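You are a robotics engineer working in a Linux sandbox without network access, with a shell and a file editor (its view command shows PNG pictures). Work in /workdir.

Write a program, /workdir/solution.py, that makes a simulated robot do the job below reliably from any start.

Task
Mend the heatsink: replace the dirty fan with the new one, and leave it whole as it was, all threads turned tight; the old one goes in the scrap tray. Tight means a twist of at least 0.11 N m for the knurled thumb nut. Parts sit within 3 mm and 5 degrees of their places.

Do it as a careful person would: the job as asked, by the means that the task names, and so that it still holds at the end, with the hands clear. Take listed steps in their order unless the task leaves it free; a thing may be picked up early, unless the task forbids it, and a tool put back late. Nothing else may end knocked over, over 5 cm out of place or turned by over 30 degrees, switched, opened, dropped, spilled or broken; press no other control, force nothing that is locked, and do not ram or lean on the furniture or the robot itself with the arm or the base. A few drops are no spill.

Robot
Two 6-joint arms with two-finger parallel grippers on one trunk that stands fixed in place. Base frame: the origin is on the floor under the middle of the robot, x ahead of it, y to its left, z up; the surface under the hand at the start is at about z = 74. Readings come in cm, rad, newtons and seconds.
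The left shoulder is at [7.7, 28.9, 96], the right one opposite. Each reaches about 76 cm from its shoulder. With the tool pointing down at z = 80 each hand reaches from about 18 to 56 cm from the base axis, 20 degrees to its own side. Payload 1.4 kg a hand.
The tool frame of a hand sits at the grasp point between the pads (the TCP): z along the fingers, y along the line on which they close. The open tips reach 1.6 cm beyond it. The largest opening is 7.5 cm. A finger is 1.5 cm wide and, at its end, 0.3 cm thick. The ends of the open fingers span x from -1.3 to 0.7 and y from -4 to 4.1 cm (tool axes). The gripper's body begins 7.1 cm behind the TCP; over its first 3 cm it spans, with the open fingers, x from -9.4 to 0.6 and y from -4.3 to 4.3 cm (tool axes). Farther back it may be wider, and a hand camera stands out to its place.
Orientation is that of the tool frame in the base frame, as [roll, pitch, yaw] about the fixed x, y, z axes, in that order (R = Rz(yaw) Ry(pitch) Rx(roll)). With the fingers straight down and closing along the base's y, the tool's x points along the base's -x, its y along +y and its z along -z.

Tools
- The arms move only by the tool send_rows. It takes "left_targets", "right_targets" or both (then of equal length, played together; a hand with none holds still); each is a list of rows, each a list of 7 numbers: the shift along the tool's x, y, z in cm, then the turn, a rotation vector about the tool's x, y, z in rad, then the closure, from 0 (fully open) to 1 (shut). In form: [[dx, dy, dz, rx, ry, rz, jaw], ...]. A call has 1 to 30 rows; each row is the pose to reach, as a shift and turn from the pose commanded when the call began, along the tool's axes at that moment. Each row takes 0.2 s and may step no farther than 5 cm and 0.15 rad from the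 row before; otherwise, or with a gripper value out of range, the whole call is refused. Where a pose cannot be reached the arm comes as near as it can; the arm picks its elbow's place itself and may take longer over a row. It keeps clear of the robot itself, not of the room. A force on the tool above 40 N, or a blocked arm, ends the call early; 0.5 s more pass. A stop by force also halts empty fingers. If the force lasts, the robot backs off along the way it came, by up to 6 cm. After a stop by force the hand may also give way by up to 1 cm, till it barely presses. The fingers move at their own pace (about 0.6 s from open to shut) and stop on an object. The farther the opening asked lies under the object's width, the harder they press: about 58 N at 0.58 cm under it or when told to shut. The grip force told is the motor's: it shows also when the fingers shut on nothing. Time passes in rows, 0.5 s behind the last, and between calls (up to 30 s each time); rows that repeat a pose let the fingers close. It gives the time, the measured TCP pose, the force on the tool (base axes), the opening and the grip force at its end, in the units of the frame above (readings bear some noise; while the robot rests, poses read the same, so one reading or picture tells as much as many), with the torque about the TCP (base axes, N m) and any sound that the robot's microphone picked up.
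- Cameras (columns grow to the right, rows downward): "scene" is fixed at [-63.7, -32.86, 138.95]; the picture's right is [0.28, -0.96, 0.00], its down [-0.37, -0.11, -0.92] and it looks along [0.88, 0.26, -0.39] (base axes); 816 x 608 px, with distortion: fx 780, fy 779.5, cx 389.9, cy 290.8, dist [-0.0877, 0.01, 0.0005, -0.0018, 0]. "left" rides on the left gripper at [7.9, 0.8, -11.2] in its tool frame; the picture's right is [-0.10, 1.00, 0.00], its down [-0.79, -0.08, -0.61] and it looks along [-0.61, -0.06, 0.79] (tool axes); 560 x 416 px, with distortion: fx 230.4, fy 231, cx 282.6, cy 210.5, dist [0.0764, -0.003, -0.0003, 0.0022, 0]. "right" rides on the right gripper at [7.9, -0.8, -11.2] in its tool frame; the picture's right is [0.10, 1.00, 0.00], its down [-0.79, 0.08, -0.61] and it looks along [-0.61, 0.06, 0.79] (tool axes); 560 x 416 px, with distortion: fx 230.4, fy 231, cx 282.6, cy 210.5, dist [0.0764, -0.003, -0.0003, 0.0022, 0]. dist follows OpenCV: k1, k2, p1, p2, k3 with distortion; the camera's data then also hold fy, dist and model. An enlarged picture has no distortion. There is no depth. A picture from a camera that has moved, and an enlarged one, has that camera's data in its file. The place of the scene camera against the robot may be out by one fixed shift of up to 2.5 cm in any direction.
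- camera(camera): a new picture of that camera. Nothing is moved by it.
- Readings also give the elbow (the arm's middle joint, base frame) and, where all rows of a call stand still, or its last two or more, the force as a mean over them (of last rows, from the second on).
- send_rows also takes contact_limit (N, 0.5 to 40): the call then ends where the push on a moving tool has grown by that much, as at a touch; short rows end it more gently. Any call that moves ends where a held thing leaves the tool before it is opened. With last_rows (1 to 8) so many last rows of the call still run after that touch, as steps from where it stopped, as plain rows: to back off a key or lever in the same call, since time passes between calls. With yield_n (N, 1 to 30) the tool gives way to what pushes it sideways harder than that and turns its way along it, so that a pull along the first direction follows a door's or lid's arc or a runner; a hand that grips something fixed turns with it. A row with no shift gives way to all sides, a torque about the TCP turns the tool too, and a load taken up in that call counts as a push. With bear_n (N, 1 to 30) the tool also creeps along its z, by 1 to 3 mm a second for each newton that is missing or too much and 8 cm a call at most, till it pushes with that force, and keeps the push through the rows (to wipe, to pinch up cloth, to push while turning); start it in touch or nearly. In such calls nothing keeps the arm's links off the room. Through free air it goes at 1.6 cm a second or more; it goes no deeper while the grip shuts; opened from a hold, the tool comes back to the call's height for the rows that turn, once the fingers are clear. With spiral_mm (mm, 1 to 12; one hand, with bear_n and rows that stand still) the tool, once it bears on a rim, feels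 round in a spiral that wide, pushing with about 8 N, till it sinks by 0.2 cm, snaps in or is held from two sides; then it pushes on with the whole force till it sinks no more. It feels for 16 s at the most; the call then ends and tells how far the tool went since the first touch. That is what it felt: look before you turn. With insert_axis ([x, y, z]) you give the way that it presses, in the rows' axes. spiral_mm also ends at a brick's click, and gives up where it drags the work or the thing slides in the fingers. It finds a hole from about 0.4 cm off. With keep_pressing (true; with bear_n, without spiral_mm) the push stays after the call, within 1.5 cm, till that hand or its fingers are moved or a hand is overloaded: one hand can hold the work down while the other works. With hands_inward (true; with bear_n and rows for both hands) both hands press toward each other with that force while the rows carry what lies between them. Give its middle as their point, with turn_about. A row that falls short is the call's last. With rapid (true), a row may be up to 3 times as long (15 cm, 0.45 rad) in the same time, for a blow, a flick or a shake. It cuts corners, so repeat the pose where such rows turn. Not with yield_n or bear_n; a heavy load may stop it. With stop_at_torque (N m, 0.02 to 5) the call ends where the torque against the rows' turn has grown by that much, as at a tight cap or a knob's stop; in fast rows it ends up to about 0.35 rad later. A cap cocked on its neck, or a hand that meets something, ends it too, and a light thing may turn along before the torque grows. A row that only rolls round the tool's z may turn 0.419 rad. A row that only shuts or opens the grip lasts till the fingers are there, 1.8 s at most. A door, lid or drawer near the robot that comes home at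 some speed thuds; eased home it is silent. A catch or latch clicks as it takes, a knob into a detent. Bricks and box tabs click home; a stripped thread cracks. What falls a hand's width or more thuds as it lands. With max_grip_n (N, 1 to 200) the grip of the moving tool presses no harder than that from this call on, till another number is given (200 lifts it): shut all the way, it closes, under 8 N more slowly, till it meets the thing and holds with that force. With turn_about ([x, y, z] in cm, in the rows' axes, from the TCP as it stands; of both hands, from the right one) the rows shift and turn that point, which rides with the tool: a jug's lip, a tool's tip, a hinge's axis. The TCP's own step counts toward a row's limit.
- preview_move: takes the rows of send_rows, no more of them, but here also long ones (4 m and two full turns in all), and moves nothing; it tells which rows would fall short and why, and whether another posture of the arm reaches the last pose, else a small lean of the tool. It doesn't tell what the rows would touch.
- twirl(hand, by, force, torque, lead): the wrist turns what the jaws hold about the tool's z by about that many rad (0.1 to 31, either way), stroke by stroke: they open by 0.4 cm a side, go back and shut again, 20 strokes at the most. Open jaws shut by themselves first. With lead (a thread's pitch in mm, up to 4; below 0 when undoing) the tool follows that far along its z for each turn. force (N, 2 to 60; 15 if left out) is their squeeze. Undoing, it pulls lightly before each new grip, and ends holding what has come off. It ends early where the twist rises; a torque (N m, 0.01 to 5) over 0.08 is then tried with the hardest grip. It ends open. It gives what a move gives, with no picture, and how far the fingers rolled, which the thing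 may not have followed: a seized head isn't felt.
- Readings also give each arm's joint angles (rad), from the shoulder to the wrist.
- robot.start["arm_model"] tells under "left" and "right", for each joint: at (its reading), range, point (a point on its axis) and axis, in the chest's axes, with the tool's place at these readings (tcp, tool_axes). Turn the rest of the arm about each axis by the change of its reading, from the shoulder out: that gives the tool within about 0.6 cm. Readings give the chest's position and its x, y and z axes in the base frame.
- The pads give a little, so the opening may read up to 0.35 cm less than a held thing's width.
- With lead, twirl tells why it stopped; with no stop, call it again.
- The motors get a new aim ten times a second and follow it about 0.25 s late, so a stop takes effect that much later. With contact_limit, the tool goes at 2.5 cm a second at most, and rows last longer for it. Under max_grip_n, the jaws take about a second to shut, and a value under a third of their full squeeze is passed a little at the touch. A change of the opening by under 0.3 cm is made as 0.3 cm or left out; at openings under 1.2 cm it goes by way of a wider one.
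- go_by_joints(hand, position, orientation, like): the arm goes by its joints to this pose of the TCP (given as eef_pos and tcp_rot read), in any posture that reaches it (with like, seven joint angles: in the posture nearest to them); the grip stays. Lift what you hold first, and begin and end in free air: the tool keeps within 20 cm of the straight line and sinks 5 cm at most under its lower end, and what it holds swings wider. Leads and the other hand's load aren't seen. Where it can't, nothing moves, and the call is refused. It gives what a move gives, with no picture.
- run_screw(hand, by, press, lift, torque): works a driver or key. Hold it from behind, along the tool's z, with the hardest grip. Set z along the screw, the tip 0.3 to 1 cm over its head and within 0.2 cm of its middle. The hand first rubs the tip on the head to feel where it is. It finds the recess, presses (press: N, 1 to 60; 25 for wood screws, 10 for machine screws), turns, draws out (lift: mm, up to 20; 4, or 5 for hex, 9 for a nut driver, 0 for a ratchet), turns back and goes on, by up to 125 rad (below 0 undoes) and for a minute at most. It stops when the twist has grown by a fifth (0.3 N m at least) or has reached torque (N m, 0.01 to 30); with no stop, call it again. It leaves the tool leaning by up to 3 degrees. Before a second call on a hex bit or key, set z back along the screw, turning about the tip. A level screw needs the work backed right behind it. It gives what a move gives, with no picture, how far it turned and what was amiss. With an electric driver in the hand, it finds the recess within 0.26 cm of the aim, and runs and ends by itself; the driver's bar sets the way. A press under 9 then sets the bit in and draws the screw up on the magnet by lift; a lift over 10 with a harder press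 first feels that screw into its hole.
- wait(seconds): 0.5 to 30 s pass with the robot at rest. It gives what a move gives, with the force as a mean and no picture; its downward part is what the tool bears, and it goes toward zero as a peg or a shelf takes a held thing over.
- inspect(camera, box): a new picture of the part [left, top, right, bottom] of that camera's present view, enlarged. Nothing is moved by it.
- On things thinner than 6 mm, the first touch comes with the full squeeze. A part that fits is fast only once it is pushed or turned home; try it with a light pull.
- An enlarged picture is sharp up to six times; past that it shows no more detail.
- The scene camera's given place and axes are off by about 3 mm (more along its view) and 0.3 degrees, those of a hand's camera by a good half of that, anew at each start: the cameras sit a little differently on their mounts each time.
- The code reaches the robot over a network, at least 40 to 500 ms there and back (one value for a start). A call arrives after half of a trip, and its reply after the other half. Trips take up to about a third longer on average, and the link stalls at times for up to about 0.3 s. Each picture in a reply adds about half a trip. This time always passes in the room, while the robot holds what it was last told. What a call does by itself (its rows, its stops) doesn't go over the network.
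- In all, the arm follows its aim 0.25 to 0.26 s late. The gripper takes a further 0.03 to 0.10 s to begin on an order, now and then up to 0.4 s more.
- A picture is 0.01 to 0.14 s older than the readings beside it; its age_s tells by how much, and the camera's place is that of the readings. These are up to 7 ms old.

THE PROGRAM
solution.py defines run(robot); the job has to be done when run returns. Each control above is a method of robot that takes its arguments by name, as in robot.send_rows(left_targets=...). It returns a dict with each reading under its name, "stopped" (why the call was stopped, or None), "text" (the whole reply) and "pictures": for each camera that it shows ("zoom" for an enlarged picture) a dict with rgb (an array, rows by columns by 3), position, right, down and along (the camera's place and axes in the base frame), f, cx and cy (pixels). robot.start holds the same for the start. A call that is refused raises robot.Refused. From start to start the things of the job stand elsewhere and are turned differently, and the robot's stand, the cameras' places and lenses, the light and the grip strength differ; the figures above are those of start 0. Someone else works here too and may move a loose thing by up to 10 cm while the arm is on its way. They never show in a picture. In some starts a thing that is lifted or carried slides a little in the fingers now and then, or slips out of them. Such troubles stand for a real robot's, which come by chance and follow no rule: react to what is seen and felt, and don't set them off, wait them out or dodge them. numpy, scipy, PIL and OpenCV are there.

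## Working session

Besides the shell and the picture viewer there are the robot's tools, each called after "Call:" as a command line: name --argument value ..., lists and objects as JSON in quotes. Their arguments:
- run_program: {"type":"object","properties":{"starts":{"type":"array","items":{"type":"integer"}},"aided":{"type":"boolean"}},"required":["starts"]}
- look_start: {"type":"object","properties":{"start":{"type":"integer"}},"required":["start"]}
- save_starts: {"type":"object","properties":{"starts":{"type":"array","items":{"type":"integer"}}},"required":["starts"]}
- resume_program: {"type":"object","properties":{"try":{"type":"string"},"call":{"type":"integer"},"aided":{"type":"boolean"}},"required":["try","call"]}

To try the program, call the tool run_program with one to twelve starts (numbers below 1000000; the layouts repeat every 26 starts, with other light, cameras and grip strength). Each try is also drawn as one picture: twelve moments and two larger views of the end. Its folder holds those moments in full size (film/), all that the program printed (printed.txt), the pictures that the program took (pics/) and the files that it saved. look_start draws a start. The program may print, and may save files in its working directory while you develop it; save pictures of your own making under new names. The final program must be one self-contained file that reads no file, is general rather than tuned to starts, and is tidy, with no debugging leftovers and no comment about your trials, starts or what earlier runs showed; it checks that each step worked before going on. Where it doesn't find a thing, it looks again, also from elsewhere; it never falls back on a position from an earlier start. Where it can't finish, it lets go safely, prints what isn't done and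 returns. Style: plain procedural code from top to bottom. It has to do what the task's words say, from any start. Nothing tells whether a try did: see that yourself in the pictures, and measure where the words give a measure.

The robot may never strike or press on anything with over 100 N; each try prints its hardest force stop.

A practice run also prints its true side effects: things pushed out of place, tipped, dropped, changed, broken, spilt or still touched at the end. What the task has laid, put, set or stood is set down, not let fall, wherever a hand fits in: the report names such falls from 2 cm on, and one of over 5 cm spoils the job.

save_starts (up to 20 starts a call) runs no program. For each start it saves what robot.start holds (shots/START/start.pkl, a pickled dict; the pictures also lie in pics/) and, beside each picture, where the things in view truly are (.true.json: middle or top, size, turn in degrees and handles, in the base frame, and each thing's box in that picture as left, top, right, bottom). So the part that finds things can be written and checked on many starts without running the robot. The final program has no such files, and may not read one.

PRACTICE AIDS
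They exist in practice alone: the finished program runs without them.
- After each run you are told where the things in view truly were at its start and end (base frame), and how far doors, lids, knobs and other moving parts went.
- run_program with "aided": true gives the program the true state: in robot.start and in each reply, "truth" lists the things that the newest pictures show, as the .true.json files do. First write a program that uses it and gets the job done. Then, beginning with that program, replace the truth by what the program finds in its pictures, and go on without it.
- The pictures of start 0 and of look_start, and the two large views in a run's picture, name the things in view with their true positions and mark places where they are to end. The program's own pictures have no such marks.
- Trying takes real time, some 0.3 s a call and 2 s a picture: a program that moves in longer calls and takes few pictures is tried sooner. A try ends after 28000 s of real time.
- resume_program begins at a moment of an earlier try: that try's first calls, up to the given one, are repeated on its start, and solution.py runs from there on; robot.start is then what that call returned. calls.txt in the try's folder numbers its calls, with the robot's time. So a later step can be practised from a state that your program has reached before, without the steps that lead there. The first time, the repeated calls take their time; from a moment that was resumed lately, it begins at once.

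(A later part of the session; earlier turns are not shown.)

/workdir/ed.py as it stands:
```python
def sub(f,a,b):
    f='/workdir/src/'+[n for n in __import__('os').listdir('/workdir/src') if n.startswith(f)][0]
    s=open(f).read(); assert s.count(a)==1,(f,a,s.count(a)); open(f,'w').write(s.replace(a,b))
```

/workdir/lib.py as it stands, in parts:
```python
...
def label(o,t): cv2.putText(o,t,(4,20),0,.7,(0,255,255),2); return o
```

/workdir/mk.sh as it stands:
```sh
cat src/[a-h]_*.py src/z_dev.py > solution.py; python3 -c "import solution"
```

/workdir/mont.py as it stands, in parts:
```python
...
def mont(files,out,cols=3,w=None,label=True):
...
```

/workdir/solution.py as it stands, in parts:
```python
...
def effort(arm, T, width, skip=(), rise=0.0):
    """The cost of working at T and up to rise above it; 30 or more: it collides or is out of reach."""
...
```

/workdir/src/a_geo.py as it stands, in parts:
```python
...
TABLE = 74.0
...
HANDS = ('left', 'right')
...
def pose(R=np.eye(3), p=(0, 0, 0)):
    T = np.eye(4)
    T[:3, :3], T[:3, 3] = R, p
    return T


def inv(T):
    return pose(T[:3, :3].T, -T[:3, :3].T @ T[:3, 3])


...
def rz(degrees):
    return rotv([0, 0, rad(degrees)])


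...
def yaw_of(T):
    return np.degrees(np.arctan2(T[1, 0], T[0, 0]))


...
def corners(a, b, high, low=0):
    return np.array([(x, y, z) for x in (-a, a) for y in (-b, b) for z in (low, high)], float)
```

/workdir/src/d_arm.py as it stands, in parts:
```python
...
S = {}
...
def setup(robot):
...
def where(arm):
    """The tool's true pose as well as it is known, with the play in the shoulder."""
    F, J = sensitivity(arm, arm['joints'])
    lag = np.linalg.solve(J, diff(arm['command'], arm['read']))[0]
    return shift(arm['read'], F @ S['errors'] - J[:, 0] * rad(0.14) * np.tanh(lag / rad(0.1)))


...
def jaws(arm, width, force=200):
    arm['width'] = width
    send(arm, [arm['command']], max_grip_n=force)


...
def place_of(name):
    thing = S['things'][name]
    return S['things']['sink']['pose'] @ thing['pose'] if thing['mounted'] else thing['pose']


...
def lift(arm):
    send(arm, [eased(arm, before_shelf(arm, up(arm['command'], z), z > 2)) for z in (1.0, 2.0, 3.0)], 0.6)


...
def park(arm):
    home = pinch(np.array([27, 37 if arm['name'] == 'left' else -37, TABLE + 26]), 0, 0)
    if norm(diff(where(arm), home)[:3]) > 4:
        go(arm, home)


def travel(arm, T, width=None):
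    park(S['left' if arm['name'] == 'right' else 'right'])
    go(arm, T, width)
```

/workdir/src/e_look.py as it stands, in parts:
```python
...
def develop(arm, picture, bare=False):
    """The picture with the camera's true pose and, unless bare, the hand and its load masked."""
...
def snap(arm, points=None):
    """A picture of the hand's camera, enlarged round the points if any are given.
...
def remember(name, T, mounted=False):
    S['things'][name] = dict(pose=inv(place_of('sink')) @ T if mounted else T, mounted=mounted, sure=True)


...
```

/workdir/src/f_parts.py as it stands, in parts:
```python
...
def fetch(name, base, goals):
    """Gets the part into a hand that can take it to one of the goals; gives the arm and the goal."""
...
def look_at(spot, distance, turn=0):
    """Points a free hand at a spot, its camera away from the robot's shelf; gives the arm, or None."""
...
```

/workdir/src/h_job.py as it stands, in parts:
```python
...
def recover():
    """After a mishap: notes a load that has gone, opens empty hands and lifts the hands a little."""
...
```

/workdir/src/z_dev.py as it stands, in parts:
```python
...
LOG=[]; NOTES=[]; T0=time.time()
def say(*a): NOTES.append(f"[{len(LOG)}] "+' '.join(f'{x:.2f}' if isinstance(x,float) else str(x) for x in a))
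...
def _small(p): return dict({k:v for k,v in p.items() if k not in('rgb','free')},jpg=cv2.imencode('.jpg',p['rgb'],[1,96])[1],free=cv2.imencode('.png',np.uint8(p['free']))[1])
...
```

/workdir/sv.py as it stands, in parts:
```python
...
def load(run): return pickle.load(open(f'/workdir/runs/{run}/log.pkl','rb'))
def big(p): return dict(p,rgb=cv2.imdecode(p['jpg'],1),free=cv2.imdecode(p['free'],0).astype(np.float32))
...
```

```bash
cd /workdir && cat sv.py calls.py rs.py lib.py | head -90; python3 calls.py 048_start329 338 350
```

```text
# python3 sv.py RUN cols call[:k] ...   draws the logged sights
from lib import *
def load(run): return pickle.load(open(f'/workdir/runs/{run}/log.pkl','rb'))
def big(p): return dict(p,rgb=cv2.imdecode(p['jpg'],1),free=cv2.imdecode(p['free'],0).astype(np.float32))
if __name__=='__main__':
    ims=[]
    for a in sys.argv[2:]:
        if '_' in a: L=load(a)['log']; run=a; continue
        for s in L[int(a)-1].get('sights',[]):
            p=big(s['pic']); f=OUTLINE[kind_of(s['name'])] if 'E' not in s else (lambda eye:s['E'].astype(float)); fit(p,s['T'],f,[1e-4]*6,(1.5,))
            o=draw(p,s['T'],f,inl=DBG.get('inl'),k=1); o[p['free']<.5]//=2; ims.append(label(o,f"{run[:3]} {a} {s['name']} {s['share']:.2f}"))
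    mont(ims,'m1.png',int(sys.argv[1]))
from sv import *
L=load(sys.argv[1])['log']
for i in range(int(sys.argv[2]),int(sys.argv[3])+1):
    l=L[i-1]; r=l['r']; kw=l['kw']
    h='left' if 'left_targets' in kw or kw.get('hand')=='left' else 'right' if 'right_targets' in kw or kw.get('hand')=='right' else None
    if h: print(i,l['name'],h,len(kw.get(h+'_targets',[])),'pos',r[h+'_eef_pos'],'cmd',l['cmd'][h][:3,3],'j',np.array(r[h+'_joint angles']),'o',r[h+'_opening'],'F',r[h+'_wrist_force'],r['stopped'] or '',[(k[:22],v) for k,v in r.items() if 'reach' in k or 'sound' in k] or '')
    else: print(i,l['name'],kw)
# python3 rs.py RUN ck [call [code]] : builds solution.py that resumes with that checkpoint's state (call must be a picture or wait)
import sys,pickle,zlib,base64,os,numpy as np
os.system('sh mk.sh')
from sv import *
S.update(pickle.load(open(f'runs/{sys.argv[1]}/ck{sys.argv[2]}.pkl','rb')))
n=sys.argv[3] if len(sys.argv)>3 else sys.argv[2]
if n!=sys.argv[2]:
    L=load(sys.argv[1])['log']
    for l in L[int(sys.argv[2]):int(n)]:
        note(l['r'])
        for h in HANDS:
            if h+'_targets' in l['kw']: S[h]['width']=7.5*(1-l['kw'][h+'_targets'][-1][6])
    for h in HANDS: S[h]['command']=L[int(n)-1]['cmd'][h]
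if len(sys.argv)>4: exec(sys.argv[4])
for h in ('left','right'): S[h]['lens']=dict(S[h]['lens'],rgb=np.zeros_like(S[h]['lens']['rgb']))
open('solution.py','a').write('RESUME=(%r,%s)\n'%(base64.b64encode(zlib.compress(pickle.dumps(dict(S)))).decode(),n))
import pickle,glob,sys
for f in sorted(glob.glob('/workdir/src/[a-h]_*.py')): exec(compile(open(f).read(),f,'exec'))
np.set_printoptions(precision=2,suppress=True,linewidth=200)
from mont import mont
def draw(pic,T,outline,o=None,k=1.5,inl=None):
    if o is None:
        im=pic['rgb'][:,:,::-1]; im=(255*(im/255.)**.7).astype(np.uint8)
        o=cv2.resize(im,None,fx=k,fy=k,interpolation=cv2.INTER_CUBIC)
    uv=visible(pic,T,outline)[1]
    for i,u in enumerate(uv):
        col=(0,255,0) if inl is None or len(inl)!=len(uv) or inl[i] else (255,0,255)
        cv2.circle(o,tuple(int(v*16) for v in (u+.5)*k-.5),16,col,-1,cv2.LINE_AA,4)
    return o
def label(o,t): cv2.putText(o,t,(4,20),0,.7,(0,255,255),2); return o
338 send_rows left 4 pos [44.74, -1.56, 83.17] cmd [44.61 -1.63 83.44] j [ 0.67  0.88  0.    1.16  0.8   1.5  -0.04] o 7.48 F [-4.4, 2.1, -0.4]  
339 send_rows left 2 pos [44.58, -1.65, 82.85] cmd [44.63 -1.62 82.84] j [ 0.67  0.88  0.    1.17  0.79  1.5  -0.04] o 7.48 F [0.0, 0.2, 0.2]  
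340 send_rows left 1 pos [44.56, -1.65, 82.94] cmd [44.51 -1.71 82.57] j [ 0.67  0.88  0.    1.17  0.79  1.5  -0.04] o 7.48 F [4.6, -3.6, 0.1]  
341 send_rows left 1 pos [44.51, -1.62, 82.9] cmd [44.51 -1.71 82.85] j [ 0.67  0.88  0.    1.16  0.8   1.5  -0.04] o 5.97 F [0.6, -0.4, 0.8]  
342 send_rows left 21 pos [44.54, -1.46, 87.25] cmd [44.51 -1.71 82.85] j [ 0.67  0.86  0.    1.02  0.97  1.5  -0.04] o 5.97 F [3.5, -1.5, -0.3]  
343 inspect {'camera': 'left', 'box': [118, 0, 428, 225]}
344 send_rows left 3 pos [44.42, -1.4, 90.15] cmd [44.64 -1.55 88.04] j [ 0.67  0.85  0.    0.91  1.09  1.5  -0.04] o 5.97 F [-3.0, 1.0, -1.7]  
345 send_rows left 19 pos [50.04, 4.71, 90.21] cmd [44.52 -1.45 90.29] j [ 0.5   0.92  0.    0.79  1.14  1.46 -0.2 ] o 2.06 F [3.6, -1.4, -0.4] stopped in row 7 (left hand): the held thing left the tool; the commanded pose is now the measured one 
346 wait {'seconds': 0.5}
347 send_rows left 1 pos [49.95, 4.85, 89.81] cmd [50.04  4.71 90.21] j [ 0.5   0.92  0.    0.81  1.13  1.46 -0.2 ] o 2.0 F [7.2, -3.2, 2.3]  
348 send_rows left 3 pos [50.03, 5.0, 93.16] cmd [50.04  4.71 90.21] j [ 0.5   0.94  0.    0.64  1.27  1.46 -0.2 ] o 2.0 F [-5.0, 2.9, -1.6]  
349 go_by_joints left 0 pos [50.01, 4.8, 93.24] cmd [50.    4.97 92.99] j [ 0.5   0.96  0.    0.59  1.3   1.46 -0.2 ] o 2.0 F [7.0, -3.2, 1.2]  
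350 send_rows left 6 pos [47.74, 5.99, 91.67] cmd [50.    4.97 92.99] j [0.5  0.92 0.   0.73 1.3  1.53 0.06] o 7.51 F [4.5, -2.2, 0.6]  
```

```bash
cd /workdir && for d in runs/02[79]_* runs/031_* runs/038_* runs/048_*; do m=$(grep -h MISHAP $d/notes.txt | head -3 | sed 's/MISHAP//' | cut -c1-110 | tr '\n' '|'); echo "$(basename $d) $m"; done; python3 calls.py 048_start327 583 590 | cut -c1-260
```

```text
027_start104 [185]  the second nut does not show on its stud @ take_off_nut unscrew reach_nut nut_rise|[190]  the heatsink is not where it was @ take_off_nut find hunt see_sink|[271]  the rest is not where it was @ lay locate|
027_start106 [206]  the second nut does not show on its stud @ take_off_nut unscrew reach_nut nut_rise|[210]  the heatsink is not where it was @ take_off_nut find hunt see_sink|[419]  the new fan does not go onto the studs @ mount peck|
027_start108 [15]  left hand out of reach, approached as far as the arm can @ note_stack survey travel park go send|[19]  left hand out of reach, approached as far as the arm can @ note_stack survey travel park go send|
027_start110 [178]  the hand is held up @ take_off_nut unscrew reach_nut settle|[182]  the heatsink is not where it was @ take_off_nut unscrew see_sink|[340]  the tray is not where it was @ lay locate|
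027_start115 [208]  the second nut does not show on its stud @ take_off_nut unscrew reach_nut nut_rise|[212]  the heatsink has moved @ take_off_nut find hunt see_sink|[242]  the heatsink is not where it was @ take_off_nut find hunt look_at use see_sink|
027_start119 [218]  the heatsink has moved @ take_off_nut unscrew see_sink|[229]  the heatsink is not where it was @ lay fetch see_sink|[233]  the heatsink is not where it was @ lay fetch see_sink|
027_start120 [187]  the heatsink is not where it was @ take_off_nut unscrew reach_nut see_sink|[310]  the rest is not where it was @ lay locate|[343]  the tray is not where it was @ lay locate|
027_start122 [22]  left hand out of reach, approached as far as the arm can @ note_stack survey travel go send|[175]  the hand is held up @ take_off_nut unscrew reach_nut settle|[179]  the second nut does not show on its stud @ take_off_nut unscrew nut_rise|
027_start126 [220]  the heatsink is not where it was @ take_off_nut unscrew reach_nut see_sink|[262]  the rest is not where it was @ lay locate|[330]  left hand out of reach, approached as far as the arm can @ mount fetch move send|
027_start129 [202]  the second nut does not show on its stud @ take_off_nut unscrew reach_nut nut_rise|[206]  the heatsink is not where it was @ take_off_nut find hunt see_sink|[259]  the rest is not where it was @ lay locate|
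029_start104 [314]  the new fan is not where it was @ mount fetch locate|[350]  left hand out of reach, approached as far as the arm can @ mount find hunt look_at travel go send|[387]  right hand out of reach, approached as far as the arm can @ mount find hunt look_at travel go send|
029_start106 [218]  left hand out of reach, approached as far as the arm can @ take_off_nut unscrew swing_back send|[220]  left hand out of reach, approached as far as the arm can @ recover send|[222]  left hand out of reach, approached as far as the arm can @ recover send|
029_start108 [461]  the filter does not go onto the studs @ mount peck|[741]  the second nut does not show on its stud @ put_on_nut tighten reach_nut nut_rise|[759]  the second nut does not show on its stud @ put_on_nut tighten reach_nut nut_rise|
029_start110 [583]  the second nut has not taken the thread @ put_on_nut start_nut|
029_start115 [287]  the heatsink is not where it was @ lay fetch use see_sink|[290]  the heatsink is not where it was @ lay fetch use see_sink|[293]  the heatsink is not where it was @ lay fetch use see_sink|
029_start119 [268]  the filter is not where it was @ lay locate|[288]  the filter is not where it was @ lay locate|[309]  the filter is not where it was @ lay locate|
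029_start120 [272]  the rest is not where it was @ lay locate|[578]  the second nut is not where it was @ put_on_nut start_nut fetch locate|[587]  no arm can take the second nut there @ put_on_nut start_nut fetch choose choose|
029_start122 [418]  the new fan does not go onto the studs @ mount peck|[814]  the second nut does not show on its stud @ put_on_nut tighten reach_nut nut_rise|[832]  the second nut does not show on its stud @ put_on_nut tighten reach_nut nut_rise|
029_start126 [249]  the rest is not where it was @ lay locate|[278]  the rest is not where it was @ lay locate|[319]  left hand out of reach, approached as far as the arm can @ mount fetch move send|
029_start129 [292]  the filter is not where it was @ lay locate|[308]  the rest is not where it was @ lay locate|[339]  the filter is not where it was @ lay locate|
031_start104 [316]  the new fan is not where it was @ mount fetch locate|[326]  the new fan is not where it was @ mount fetch locate|[334]  the new fan is not where it was @ mount fetch locate|
031_start106 [335]  no arm can take the second nut there @ take_off_nut stand_nut lay fetch choose choose|[337]  no arm can take the second nut there @ take_off_nut stand_nut lay fetch choose choose|[338]  no arm can take the second nut there @ take_off_nut stand_nut lay fetch choose choose|
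031_start108 [277]  the fingers did not close well on the filter @ lay fetch|[379]  the fingers did not close well on the filter @ mount fetch|
031_start115 [306]  the heatsink is not where it was @ lay fetch use see_sink|[316]  the heatsink is not where it was @ lay fetch use see_sink|[320]  the heatsink is not where it was @ lay fetch use see_sink|
031_start119 [303]  the fingers did not close well on the dirty fan @ lay fetch|
031_start120 
031_start126 [316]  left hand out of reach, approached as far as the arm can @ mount fetch move send|
031_start201 
031_start202 [288]  the heatsink is not where it was @ lay fetch use see_sink|
031_start205 
038_start312 
038_start313 [392]  the fingers did not close well on the filter @ mount fetch|
038_start314 
038_start315 [307]  the tray is not where it was @ lay locate|
038_start316 
038_start317 [265]  the fingers did not close well on the guard @ lay fetch|[306]  the fingers did not close well on the filter @ lay fetch|
038_start318 [314]  the fingers did not close well on the dirty fan @ lay fetch|[331]  the fingers did not close well on the dirty fan @ lay fetch|[366]  the new fan is not where it was @ mount fetch locate|
038_start319 [391]  the new fan does not go onto the studs @ mount thread_on|[465]  the new fan does not go onto the studs @ mount thread_on|[543]  the new fan does not go onto the studs @ mount thread_on|
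038_start320 [247]  the second nut is not where it was @ take_off_nut stand_nut lay locate|[499]  the first nut does not show on its stud @ put_on_nut tighten come_to_nut nut_rise|[506]  the first nut does not show on its stud @ put_on_nut tighten come_to_nut nut_rise|
038_start321 [277]  the fingers did not close well on the filter @ lay fetch|
048_start322 [305]  the fingers did not close well on the filter @ lay fetch|
048_start323 [260]  the fingers did not close well on the guard @ lay fetch|
048_start324 [261]  the fingers did not close well on the filter @ lay fetch|
048_start325 
048_start326 [625]  the second nut is not where it was @ put_on_nut start_nut fetch locate|
048_start327 [586]  stopped in row 22 (right hand): the held thing left the tool; the commanded pose is now the measured on|
048_start328 
048_start329 [345]  stopped in row 7 (left hand): the held thing left the tool; the commanded pose is now the measured one |[432]  the dirty fan is nowhere to be seen @ lay find hunt|
048_start330 [681]  the second nut has not taken the thread @ put_on_nut start_nut|
048_start331 
583 inspect {'camera': 'right', 'box': [149, 0, 537, 203]}
584 send_rows right 2 pos [45.37, -12.8, 85.65] cmd [ 45.42 -12.83  85.78] j [ 0.41  0.76  0.    1.24  1.24  1.32 -1.73] o 3.6 F [0.7, -0.4, 0.7]  
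585 send_rows right 1 pos [45.36, -12.82, 85.48] cmd [ 45.35 -12.96  85.37] j [ 0.41  0.76  0.    1.25  1.24  1.32 -1.73] o 1.68 F [-2.1, -0.9, -0.2]  
586 send_rows right 26 pos [46.66, -13.37, 85.76] cmd [ 45.35 -12.96  85.37] j [0.39 0.73 0.   1.3  1.04 1.8  1.05] o 0.0 F [-0.4, -1.2, -0.1] stopped in row 22 (right hand): the held thing left the tool; the commanded pose is now the measured one 
587 wait {'seconds': 0.5}
588 send_rows right 1 pos [46.57, -13.35, 85.74] cmd [ 46.66 -13.37  85.76] j [0.39 0.73 0.   1.3  1.04 1.8  1.05] o 2.0 F [0.9, -0.5, 0.3]  
589 send_rows right 6 pos [46.37, -13.36, 88.37] cmd [ 46.66 -13.37  85.76] j [0.39 0.71 0.   1.22 1.14 1.8  1.05] o 2.0 F [-1.7, -1.6, -1.5]  
590 send_rows right 1 pos [46.25, -13.38, 88.51] cmd [ 46.66 -13.37  88.76] j [0.39 0.71 0.   1.22 1.15 1.8  1.05] o 2.0 F [1.1, -0.3, 0.6]  
```

```bash
cd /workdir && ls runs/048_start329/pics | sed -n '1,3p;150,215p' | tr '\n' ' '; cat mont.py; python3 calls.py 048_start329 351 372 | cut -c1-150 | grep -v send_rows
```

```text
000_left.json 000_left.png 000_right.json 350_zoom.png 353_zoom.json 353_zoom.png 354_zoom.json 354_zoom.png 357_zoom.json 357_zoom.png 358_zoom.json 358_zoom.png 367_zoom.json 367_zoom.png 370_zoom.json 370_zoom.png 371_zoom.json 371_zoom.png 375_zoom.json 375_zoom.png 381_zoom.json 381_zoom.png 382_zoom.json 382_zoom.png 384_zoom.json 384_zoom.png 385_zoom.json 385_zoom.png 391_zoom.json 391_zoom.png 400_zoom.json 400_zoom.png 403_zoom.json 403_zoom.png 406_zoom.json 406_zoom.png 407_zoom.json 407_zoom.png 411_zoom.json 411_zoom.png 413_zoom.json 413_zoom.png 415_zoom.json 415_zoom.png 419_zoom.json 419_zoom.png 421_zoom.json 421_zoom.png 423_zoom.json 423_zoom.png 425_zoom.json 425_zoom.png 427_zoom.json 427_zoom.png 432_zoom.json 432_zoom.png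 433_zoom.json 433_zoom.png 435_zoom.json 435_zoom.png 439_zoom.json 439_zoom.png 445_zoom.json 445_zoom.png 446_zoom.json 446_zoom.png 447_zoom.json 447_zoom.png 448_zoom.json import sys,cv2,numpy as np
def mont(files,out,cols=3,w=None,label=True):
    ims=[cv2.imread(f) if isinstance(f,str) else f for f in files]
    if w: ims=[cv2.resize(i,(w,int(i.shape[0]*w/i.shape[1])),interpolation=cv2.INTER_AREA if w<i.shape[1] else cv2.INTER_CUBIC) for i in ims]
    H=max(i.shape[0] for i in ims);W=max(i.shape[1] for i in ims)
    rows=(len(ims)+cols-1)//cols
    o=np.zeros((rows*H,cols*W,3),np.uint8)
    for k,i in enumerate(ims):
        y,x=k//cols*H,k%cols*W
        o[y:y+i.shape[0],x:x+i.shape[1]]=i
        if label and isinstance(files[k],str): cv2.putText(o,files[k].replace('runs/','').replace('pics/','')[-40:],(x+3,y+14),0,0.45,(255,0,255),1)
    cv2.imwrite(out,o)
if __name__=='__main__':
    mont(sys.argv[4:],sys.argv[1],int(sys.argv[2]),int(sys.argv[3]) or None)
351 wait {'seconds': 0.8}
352 inspect {'camera': 'left', 'box': [165, 0, 383, 194]}
353 wait {'seconds': 0.8}
354 inspect {'camera': 'left', 'box': [240, 3, 375, 158]}
357 inspect {'camera': 'left', 'box': [164, 0, 382, 197]}
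358 inspect {'camera': 'left', 'box': [187, 69, 314, 188]}
361 wait {'seconds': 0.8}
362 inspect {'camera': 'left', 'box': [166, 0, 384, 197]}
363 wait {'seconds': 0.8}
364 inspect {'camera': 'left', 'box': [187, 68, 314, 188]}
365 wait {'seconds': 0.8}
366 inspect {'camera': 'left', 'box': [240, 9, 375, 161]}
369 wait {'seconds': 0.8}
370 inspect {'camera': 'left', 'box': [175, 0, 404, 156]}
371 wait {'seconds': 0.8}
372 inspect {'camera': 'left', 'box': [115, 83, 234, 159]}
```

```bash
cd /workdir && P=runs/048_start329/pics; python3 mont.py m1.png 3 520 $P/35[0-9]_zoom.png $P/367_zoom.png $P/375_zoom.png $P/381_zoom.png $P/384_zoom.png
```

```text
(no output)
```

View /workdir/m1.png

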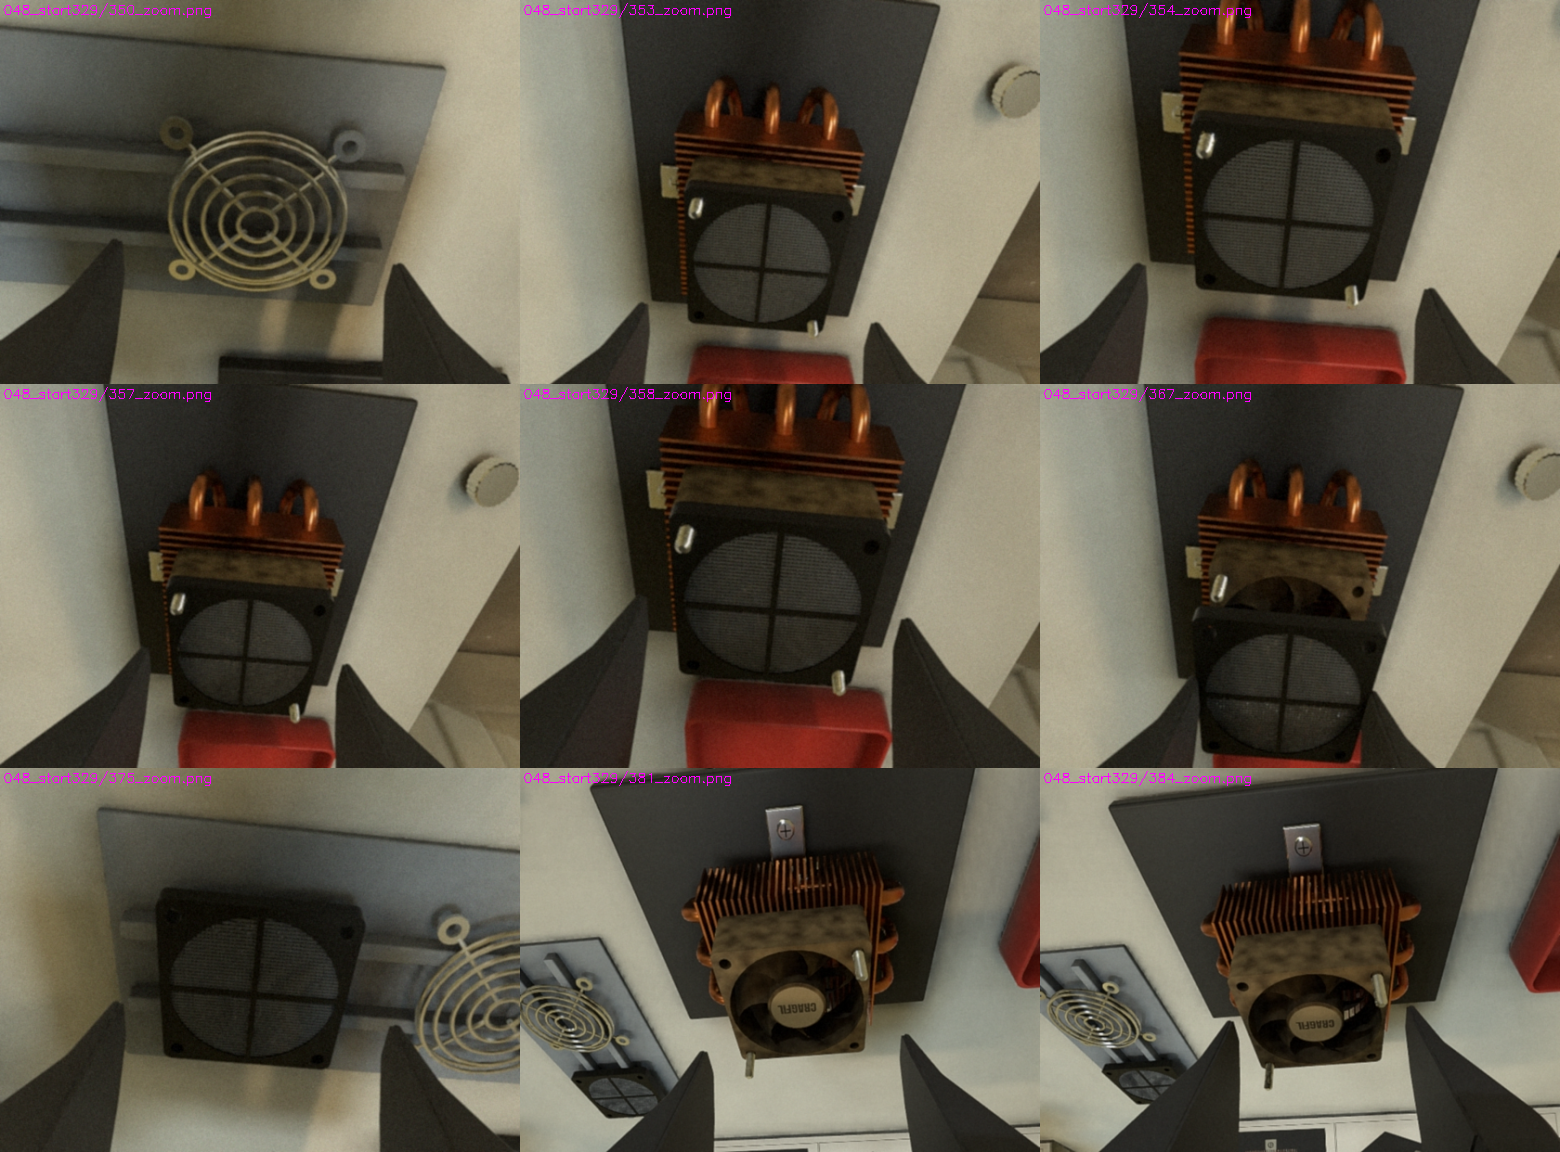

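```bash
cd /workdir && P=runs/048_start329/pics; python3 mont.py m1.png 4 400 $P/391_zoom.png $P/400_zoom.png $P/403_zoom.png $P/407_zoom.png $P/411_zoom.png $P/413_zoom.png $P/419_zoom.png $P/421_zoom.png $P/425_zoom.png $P/432_zoom.png $P/435_zoom.png $P/439_zoom.png
```

```text
(no output)
```

View /workdir/m1.png

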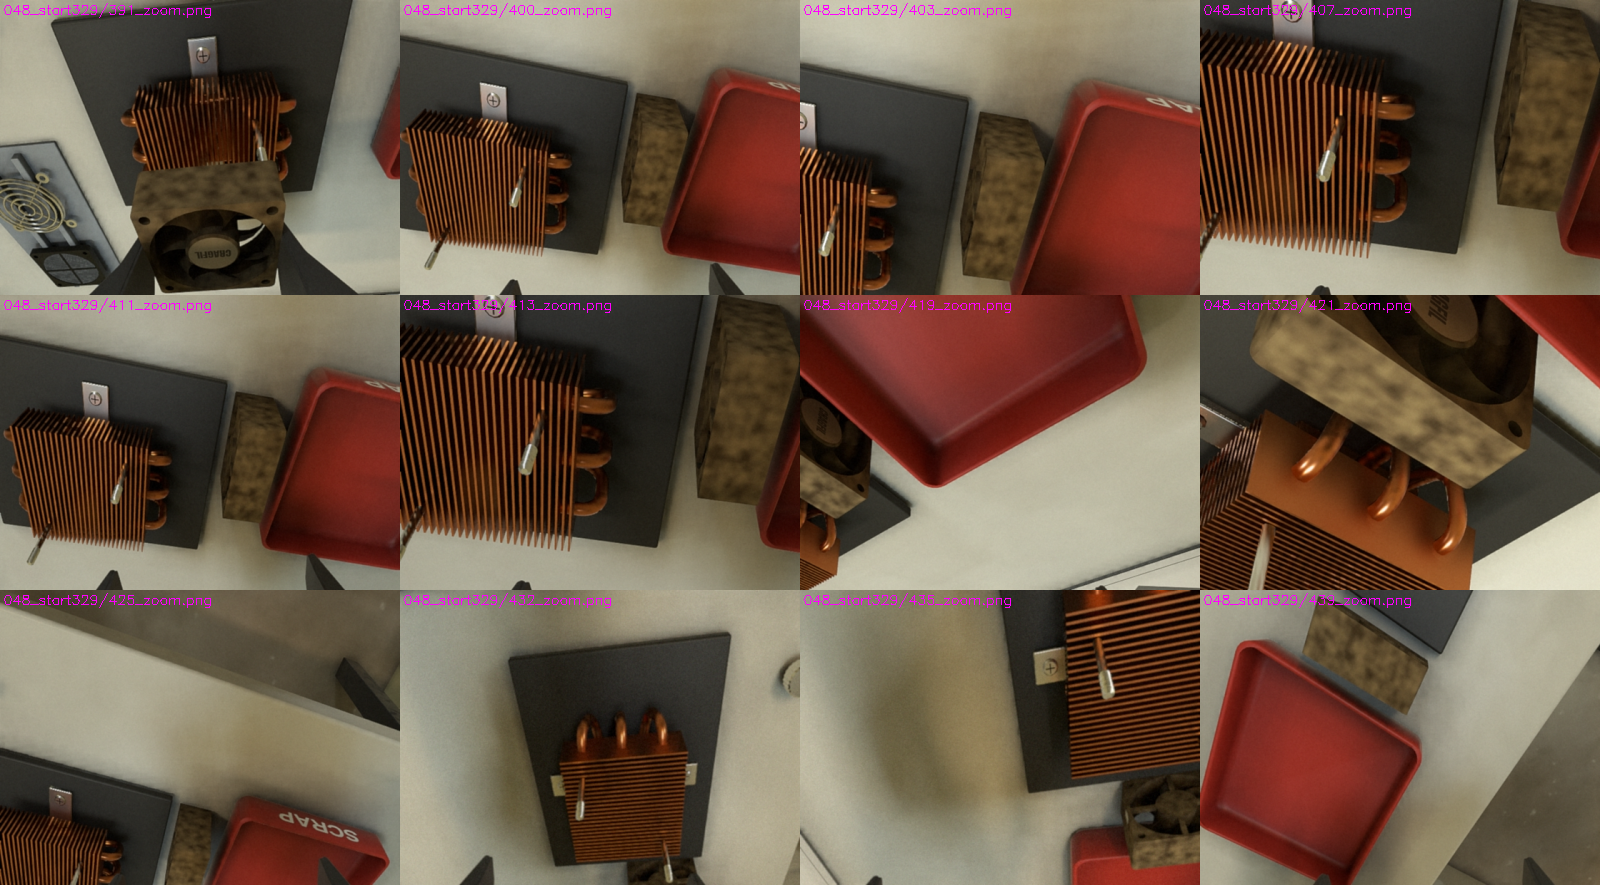

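View /workdir/start0/pics/000_scene.png

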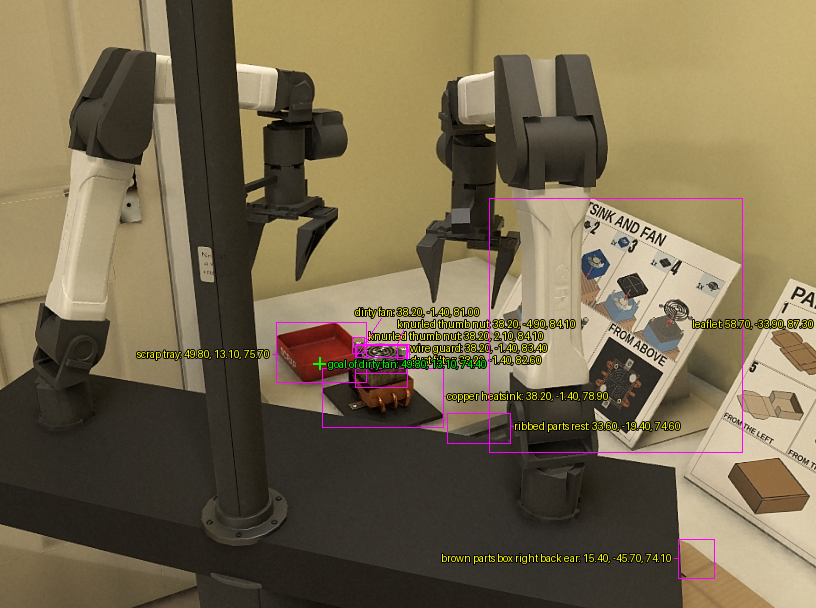

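```bash
cd /workdir && cat runs/029_start126/printed.txt | head; sed -n '/\[32[0-9]\]/,/\[37[0-9]\]/p' runs/029_start126/notes.txt | cut -c1-150 | head -30; cat stop.txt; cat ed.py; ls runs/048_start329
```

```text
Trying again: the rest is not where it was
Trying again: the rest is not where it was
Trying again: left hand out of reach, approached as far as the arm can
Trying again: stopped in row 4 (left hand): the held thing left the tool; the commanded pose is now the measured one
Trying again: the new fan is not where it was
Trying again: left hand out of reach, approached as far as the arm can
Trying again: right hand out of reach, approached as far as the arm can
Trying again: no arm can take the new fan there
Giving up: no arm can take the new fan there. Not done: mount the new fan, mount the filter, mount the guard, tighten the first nut, tighten the second nut.
Trying again: no arm can take the new fan there
[321]   plan new fan 4.10 left tilt 10 turn -102 goal [0.  0.  5.8] 0
[325]   sight new fan  0.89 [ 1.07 -0.11 -0.09 -0.3  -0.15  0.13]
[327]   sight new fan  0.87 [-0.3   0.09 -0.06 -0.05  0.07 -0.07]
[333] MISHAP stopped in row 4 (left hand): the held thing left the tool; the commanded pose is now the measured one @ mount peck travel go send
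[340]   hunt new fan 0.88 [25.25 -4.28 74.22] 1
[340]   plan new fan 0.86 left tilt 0 turn -12 goal [0.  0.  5.8] 0
[342]   sight new fan  0.04 [ 0.61 -1.04  0.28  0.43  0.54  2.56]
[342] MISHAP the new fan is not where it was @ mount fetch locate
[347]   hunt new fan 0.88 [22.82  0.71 74.25] 1
[347]   plan new fan 2.57 left tilt 10 turn 77 goal [0.  0.  5.8] 0
[349]   sight new fan  0.87 [ 2.69 -2.28  0.85 -1.65 -1.73  0.1 ]
[349]   plan new fan 1.94 left tilt 24 turn 78 goal [0.  0.  5.8] 0
[351]   sight new fan  0.90 [ 0.13  0.05 -0.08  0.3  -0.14 -0.06]
[352] MISHAP left hand out of reach, approached as far as the arm can @ mount fetch move send
[354]   plan new fan 21.97 right tilt 24 turn 2 goal [0.  0.  5.8] 90
[360]   learn right [-0.99  2.92  2.4   0.77  0.07  0.23] 6.21
[362]   learn right [ 0.23  0.69  0.7  -0.02 -0.1   0.12] 0.89
[364]   learn right [ 2.78 -0.68  1.47  0.37 -0.09 -0.46] 8.93
[366]   learn right [-2.33 -0.22 -0.66 -0.03  0.26  0.04] 3.59
[368]   sight new fan  0.87 [-0.61  5.59 -2.17  1.21  0.05  0.03]
[369] MISHAP right hand out of reach, approached as far as the arm can @ mount fetch move send
[371]   plan new fan 21.97 left tilt 10 turn 77 goal [0.  0.  5.8] -90
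_mount=mount
def mount(name):
    if name!='new fan': raise SystemError('stop')
    _mount(name)
def sub(f,a,b):
    f='/workdir/src/'+[n for n in __import__('os').listdir('/workdir/src') if n.startswith(f)][0]
    s=open(f).read(); assert s.count(a)==1,(f,a,s.count(a)); open(f,'w').write(s.replace(a,b))
calls.txt
ck0.pkl
ck163.pkl
ck20.pkl
ck278.pkl
ck304.pkl
ck328.pkl
film
film.png
log.pkl
notes.txt
pics
printed.txt
solution.py
```

```bash
cd /workdir && cat > drop.txt <<'EOF'
def _photos(name,spot):
    for turn in (0,100,-100):
        arm=look_at(np.maximum(spot,[19,-99,0]),16,turn)
        if arm:
            p=develop(arm,snap(arm,spot+corners(9,9,6)))
            LOG[-1].setdefault('sights',[]).append(dict(pic=_small(p),name=name,T=pose(p=spot),share=0,things={k:place_of(k) for k in S['things']},truth=LOG[-1]['r'].get('truth')))
            say('photo',name)
def _run(robot):
    setup(robot); rng=np.random.default_rng(SEED)
    for name in ('guard','filter','dirty fan','new fan'):
        try:
            arm,goal=fetch(name,'rest',[(0,pose(rz(a),(0,0,1.2))) for a in (0,90,180,270)])
            sink=place_of('sink'); part=where(arm)@arm['held']
            d=rz({'guard':-100,'filter':180,'dirty fan':50,'new fan':110}[name]+rng.uniform(-25,25))@[rng.uniform(4.2,7.5),0,0]
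            T=pose(rz(yaw_of(part)+rng.uniform(-25,25)),sink[:3,3]+d+[0,0,13.2])
            travel(arm,T@inv(arm['held']))
            jaws(arm,7.5); arm['load']=None; remember(name,pose(p=(*T[:2,3],TABLE))); lift(arm)
            _photos(name,np.r_[T[:2,3]+d[:2]*.5,TABLE+.3])
        except RuntimeError as e: say('ERR',name,str(e)); recover()
    for h in HANDS: park(S[h])
EOF
grep STEP runs/048_start331/notes.txt runs/048_start325/notes.txt runs/048_start328/notes.txt | grep guard; ls runs/048_start331
```

```text
runs/048_start331/notes.txt:[314] STEP lay the guard aside 764 None
runs/048_start331/notes.txt:[452] STEP mount the guard 970 None
runs/048_start325/notes.txt:[237] STEP lay the guard aside 645 None
runs/048_start325/notes.txt:[386] STEP mount the guard 847 None
runs/048_start328/notes.txt:[231] STEP lay the guard aside 695 None
runs/048_start328/notes.txt:[384] STEP mount the guard 910 None
calls.txt
ck0.pkl
ck149.pkl
ck20.pkl
ck314.pkl
ck336.pkl
ck358.pkl
ck384.pkl
ck422.pkl
ck452.pkl
ck492.pkl
ck665.pkl
film
film.png
log.pkl
notes.txt
pics
printed.txt
solution.py
```

```bash
cd /workdir && python3 rs.py 048_start325 237 && cat drop.txt >> solution.py && echo "SEED=1" >> solution.py && python3 -c "import solution"
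```

```text
(no output)
```

Call:
resume_program --try "048_start325" --call 237

```text
start 325: the program ran to its end; ended at 659 s after 97 calls; force stops 0; side effects: cool old fan was dropped, not set down; picture: runs/049_start325/film.png
truly, at the start (base frame, cm): new fan middle [30.8, -13.4, 75.2], turned -34.0 degrees; dust filter middle [45.3, -8.5, 82.6], turned -135.0 degrees; wire guard middle [45.3, -8.5, 83.4], turned -135.0 degrees; knurled thumb nut middle [45.3, -4.9, 84.1], turned -135.0 degrees; knurled thumb nut middle [45.3, -12.0, 84.1], turned -135.0 degrees; dirty fan middle [45.3, -8.5, 81.0], turned -135.0 degrees; cool scrap top [56.9, 6.0, 74.4], turned -135.0 degrees; copper heatsink middle [45.3, -8.5, 78.9], turned -135.0 degrees; ribbed parts rest middle [40.7, -26.5, 74.6], turned -135.0 degrees; brown parts box lid flap middle [27.6, -31.1, 74.1], turned to 0.0 degrees (shut 90.0, open 0.0); brown parts box left lid wing middle [13.7, -29.9, 74.1], turned to 0.0 degrees (shut 90.0, open 0.0); brown parts box lid middle [21.0, -37.6, 74.1], turned to 0.0 degrees (shut 90.0, open 0.0); brown parts box right lid wing middle [28.8, -44.9, 74.1], turned to 0.0 degrees (shut 90.0, open 0.0); scrap tray middle [56.9, 6.0, 75.7], turned -135.0 degrees; brown parts box back wall middle [14.2, -44.5, 74.1], turned to -0.0 degrees (shut 90.0, open 0.0); leaflet middle [65.7, -37.3, 87.3], turned -143.0 degrees
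truly, at the end (base frame, cm): new fan middle [46.8, -0.8, 78.1], turned -43.0 degrees; dust filter middle [33.1, -6.8, 75.0], turned -75.0 degrees; wire guard middle [40.1, -15.6, 75.1], turned -135.0 degrees; knurled thumb nut middle [37.2, -0.9, 75.0], turned 145.0 degrees; knurled thumb nut middle [49.9, -21.4, 75.0], turned 150.0 degrees; dirty fan middle [50.5, 1.5, 77.1], turned 47.0 degrees; cool scrap top [57.6, 6.5, 74.4], turned -133.0 degrees; brown parts box lid flap middle [27.6, -31.1, 74.1], turned to 0.0 degrees (shut 90.0, open 0.0); brown parts box lid middle [21.0, -37.6, 74.1], turned to 0.0 degrees (shut 90.0, open 0.0); brown parts box right lid wing middle [28.8, -44.9, 74.1], turned to 0.0 degrees (shut 90.0, open 0.0); brown parts box left lid wing middle [13.7, -29.9, 74.1], turned to 0.0 degrees (shut 90.0, open 0.0); brown parts box back wall middle [14.2, -44.5, 74.1], turned to -0.0 degrees (shut 90.0, open 0.0); ribbed parts rest middle [40.7, -26.5, 74.6], turned -135.0 degrees; brown parts box right back ear middle [22.4, -52.8, 74.1], turned to 0.0 degrees (shut 90.0, open 0.0); brown parts box middle [7.0, -51.7, 74.1], turned -45.0 degrees; brown parts box right side middle [15.2, -60.0, 74.1], turned to 0.0 degrees (shut 90.0, open 0.0)
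truly, parts that move: brown parts box lid flap turns from 90 (shut) to 0 (open) degrees: 0 at the start, 0 to 0 on the way, 0 at the end; brown parts box left lid wing turns from 90 (shut) to 0 (open) degrees: 0 at the start, 0 to 0 on the way, 0 at the end; brown parts box lid turns from 90 (shut) to 0 (open) degrees: 0 at the start, 0 to 0 on the way, 0 at the end; brown parts box right lid wing turns from 90 (shut) to 0 (open) degrees: 0 at the start, 0 to 0 on the way, 0 at the end; brown parts box back wall turns from 90 (shut) to 0 (open) degrees: -0 at the start, -0 to -0 on the way, -0 at the end; brown parts box right back ear turns from 90 (shut) to 0 (open) degrees: 0 at the start, 0 to 0 on the way, 0 at the end; brown parts box right side turns from 90 (shut) to 0 (open) degrees: 0 at the start, 0 to 0 on the way, 0 at the end; door turns from 0 (shut) to 100 (open) degrees: 0 at the start, 0 to 0 on the way, 0 at the end
```

```bash
cd /workdir && cat runs/049_start325/notes.txt | cut -c1-160 | grep -v sight && cat > ph.py <<'EOF'
# python3 ph.py RUN... : montage of the photographs of fallen parts
from sv import *
ims=[]
for run in sys.argv[1:]:
    for i,l in enumerate(load(run)['log']):
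        for s in l.get('sights',[]):
            if 'things' in s:
                im=big(s['pic'])['rgb'][:,:,::-1]; im=(255*(im/255.)**.7).astype(np.uint8)
                k=min(480/im.shape[1],380/im.shape[0]); ims.append(label(cv2.resize(im,None,fx=k,fy=k,interpolation=cv2.INTER_AREA),f"{run[:3]} {i+1} {s['name']}"))
mont(ims,'m1.png',3)
EOF
python3 ph.py 049_start325
```

```text
[237]   plan guard 0.49 right tilt 7 turn 38 goal [0.  0.  1.2] 0
[249]   grasp [ 0.1  -0.18 -0.91]
[257] photo guard
[259] photo guard
[261] photo guard
[261]   plan filter 0.49 right tilt 7 turn 38 goal [0.  0.  1.2] 0
[273]   grasp [-0.73  0.22 -1.62]
[281] photo filter
[283] photo filter
[285] photo filter
[285]   plan dirty fan 0.49 right tilt 7 turn 38 goal [0.  0.  1.2] 0
[298]   grasp [ 0.31  1.05 -0.77]
[307] photo dirty fan
[309] photo dirty fan
[311] photo dirty fan
[311]   plan new fan 0.80 right tilt 16 turn 38 goal [0.  0.  1.2] 0
[320]   grasp [-0.8  -0.1  -0.87]
[327] photo new fan
[329] photo new fan
[331] photo new fan
[334] END 145.59 11.98
```

View /workdir/m1.png

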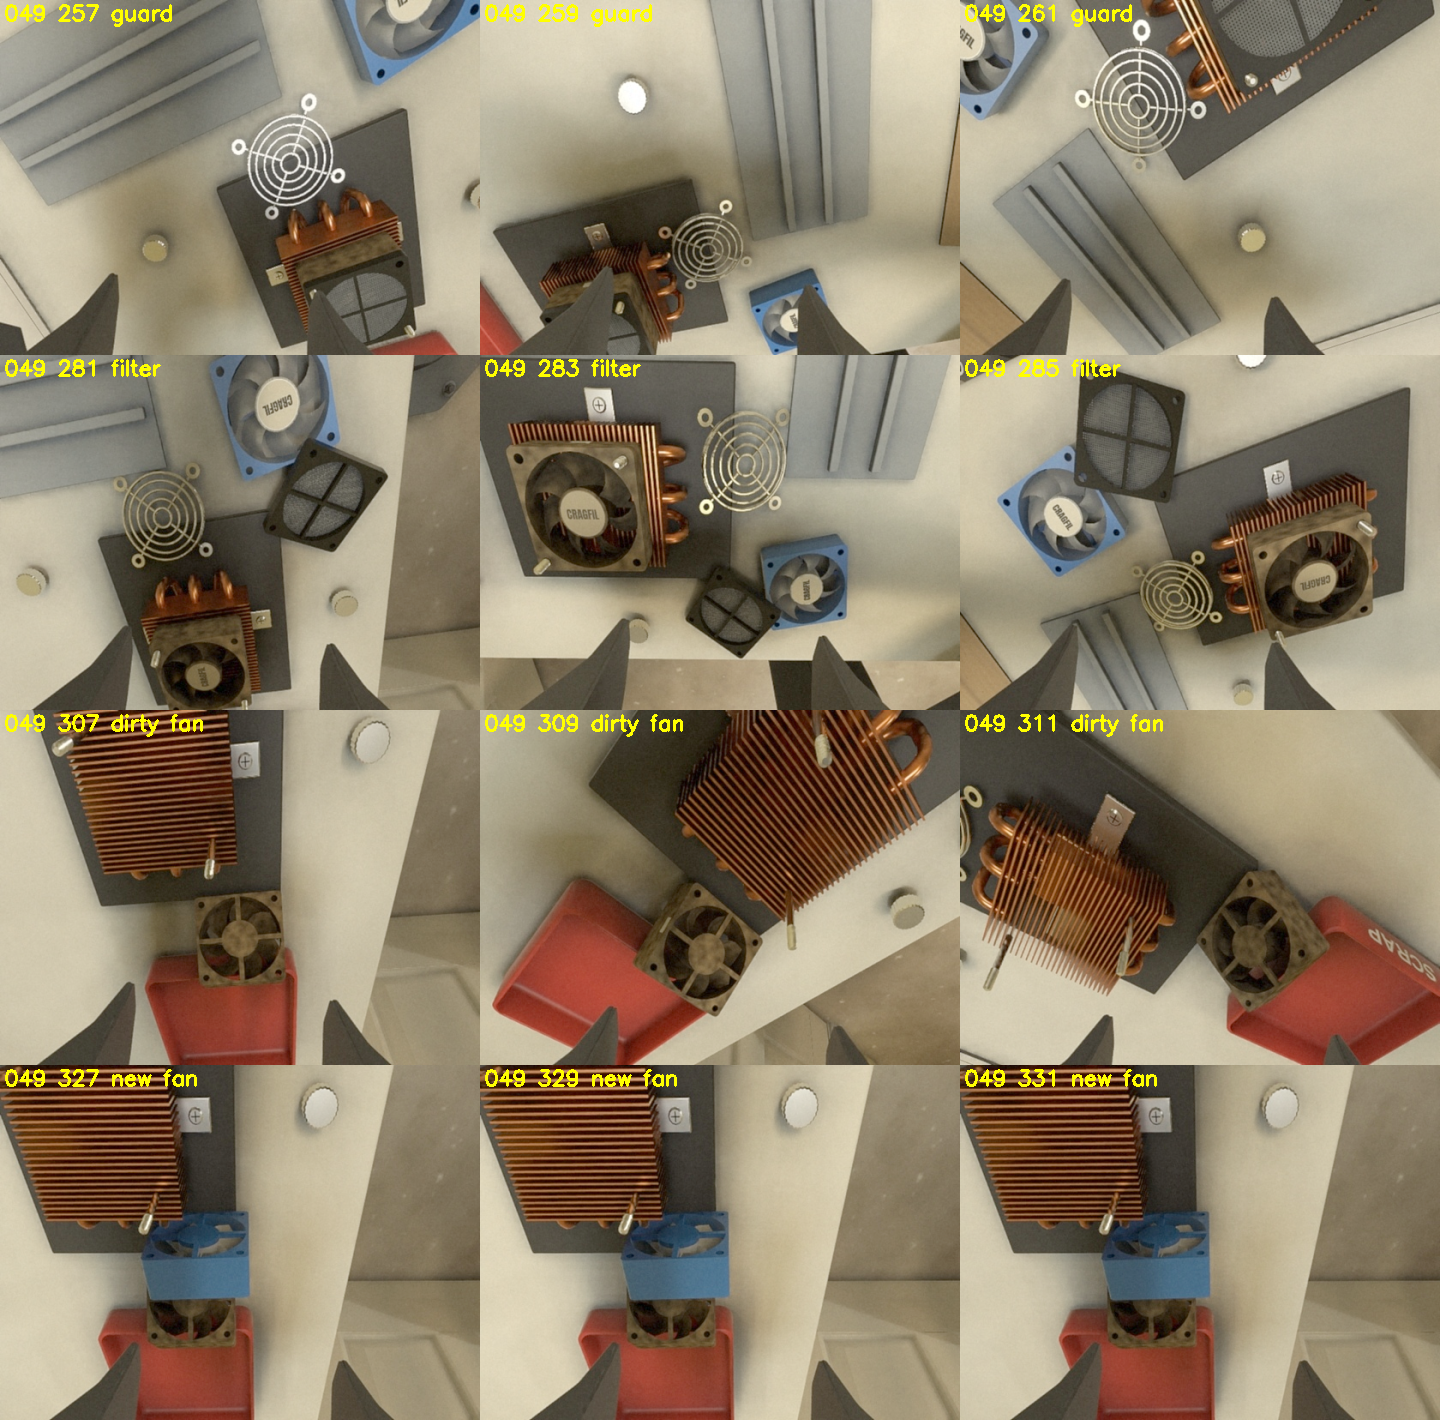

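```bash
cd /workdir && sed -i "s/{'guard':-100,'filter':180,'dirty fan':50,'new fan':110}\[name\]+rng.uniform(-25,25)/A0+{'guard':0,'filter':180,'dirty fan':90,'new fan':270}[name]+rng.uniform(-15,15)/; s/rng=np.random.default_rng(SEED)/rng=np.random.default_rng(SEED); A0=rng.uniform(0,360)/; s/rng.uniform(4.2,7.5)/rng.uniform(4.2,6.5)/" drop.txt && python3 - <<'EOF'
from ed import sub
sub('f',"return (effort(arm, T, 7.5) + tilt / 10 + abs(a - turn) / 50 + (not arm['trained'])","return (effort(arm, T, 7.5) + tilt / 10 + abs(a - turn) / 20 + (not arm['trained'])")
EOF
python3 rs.py 048_start325 237 && cat drop.txt >> solution.py && echo "SEED=2" >> solution.py && python3 -c "import solution"
```

```text
(no output)
```

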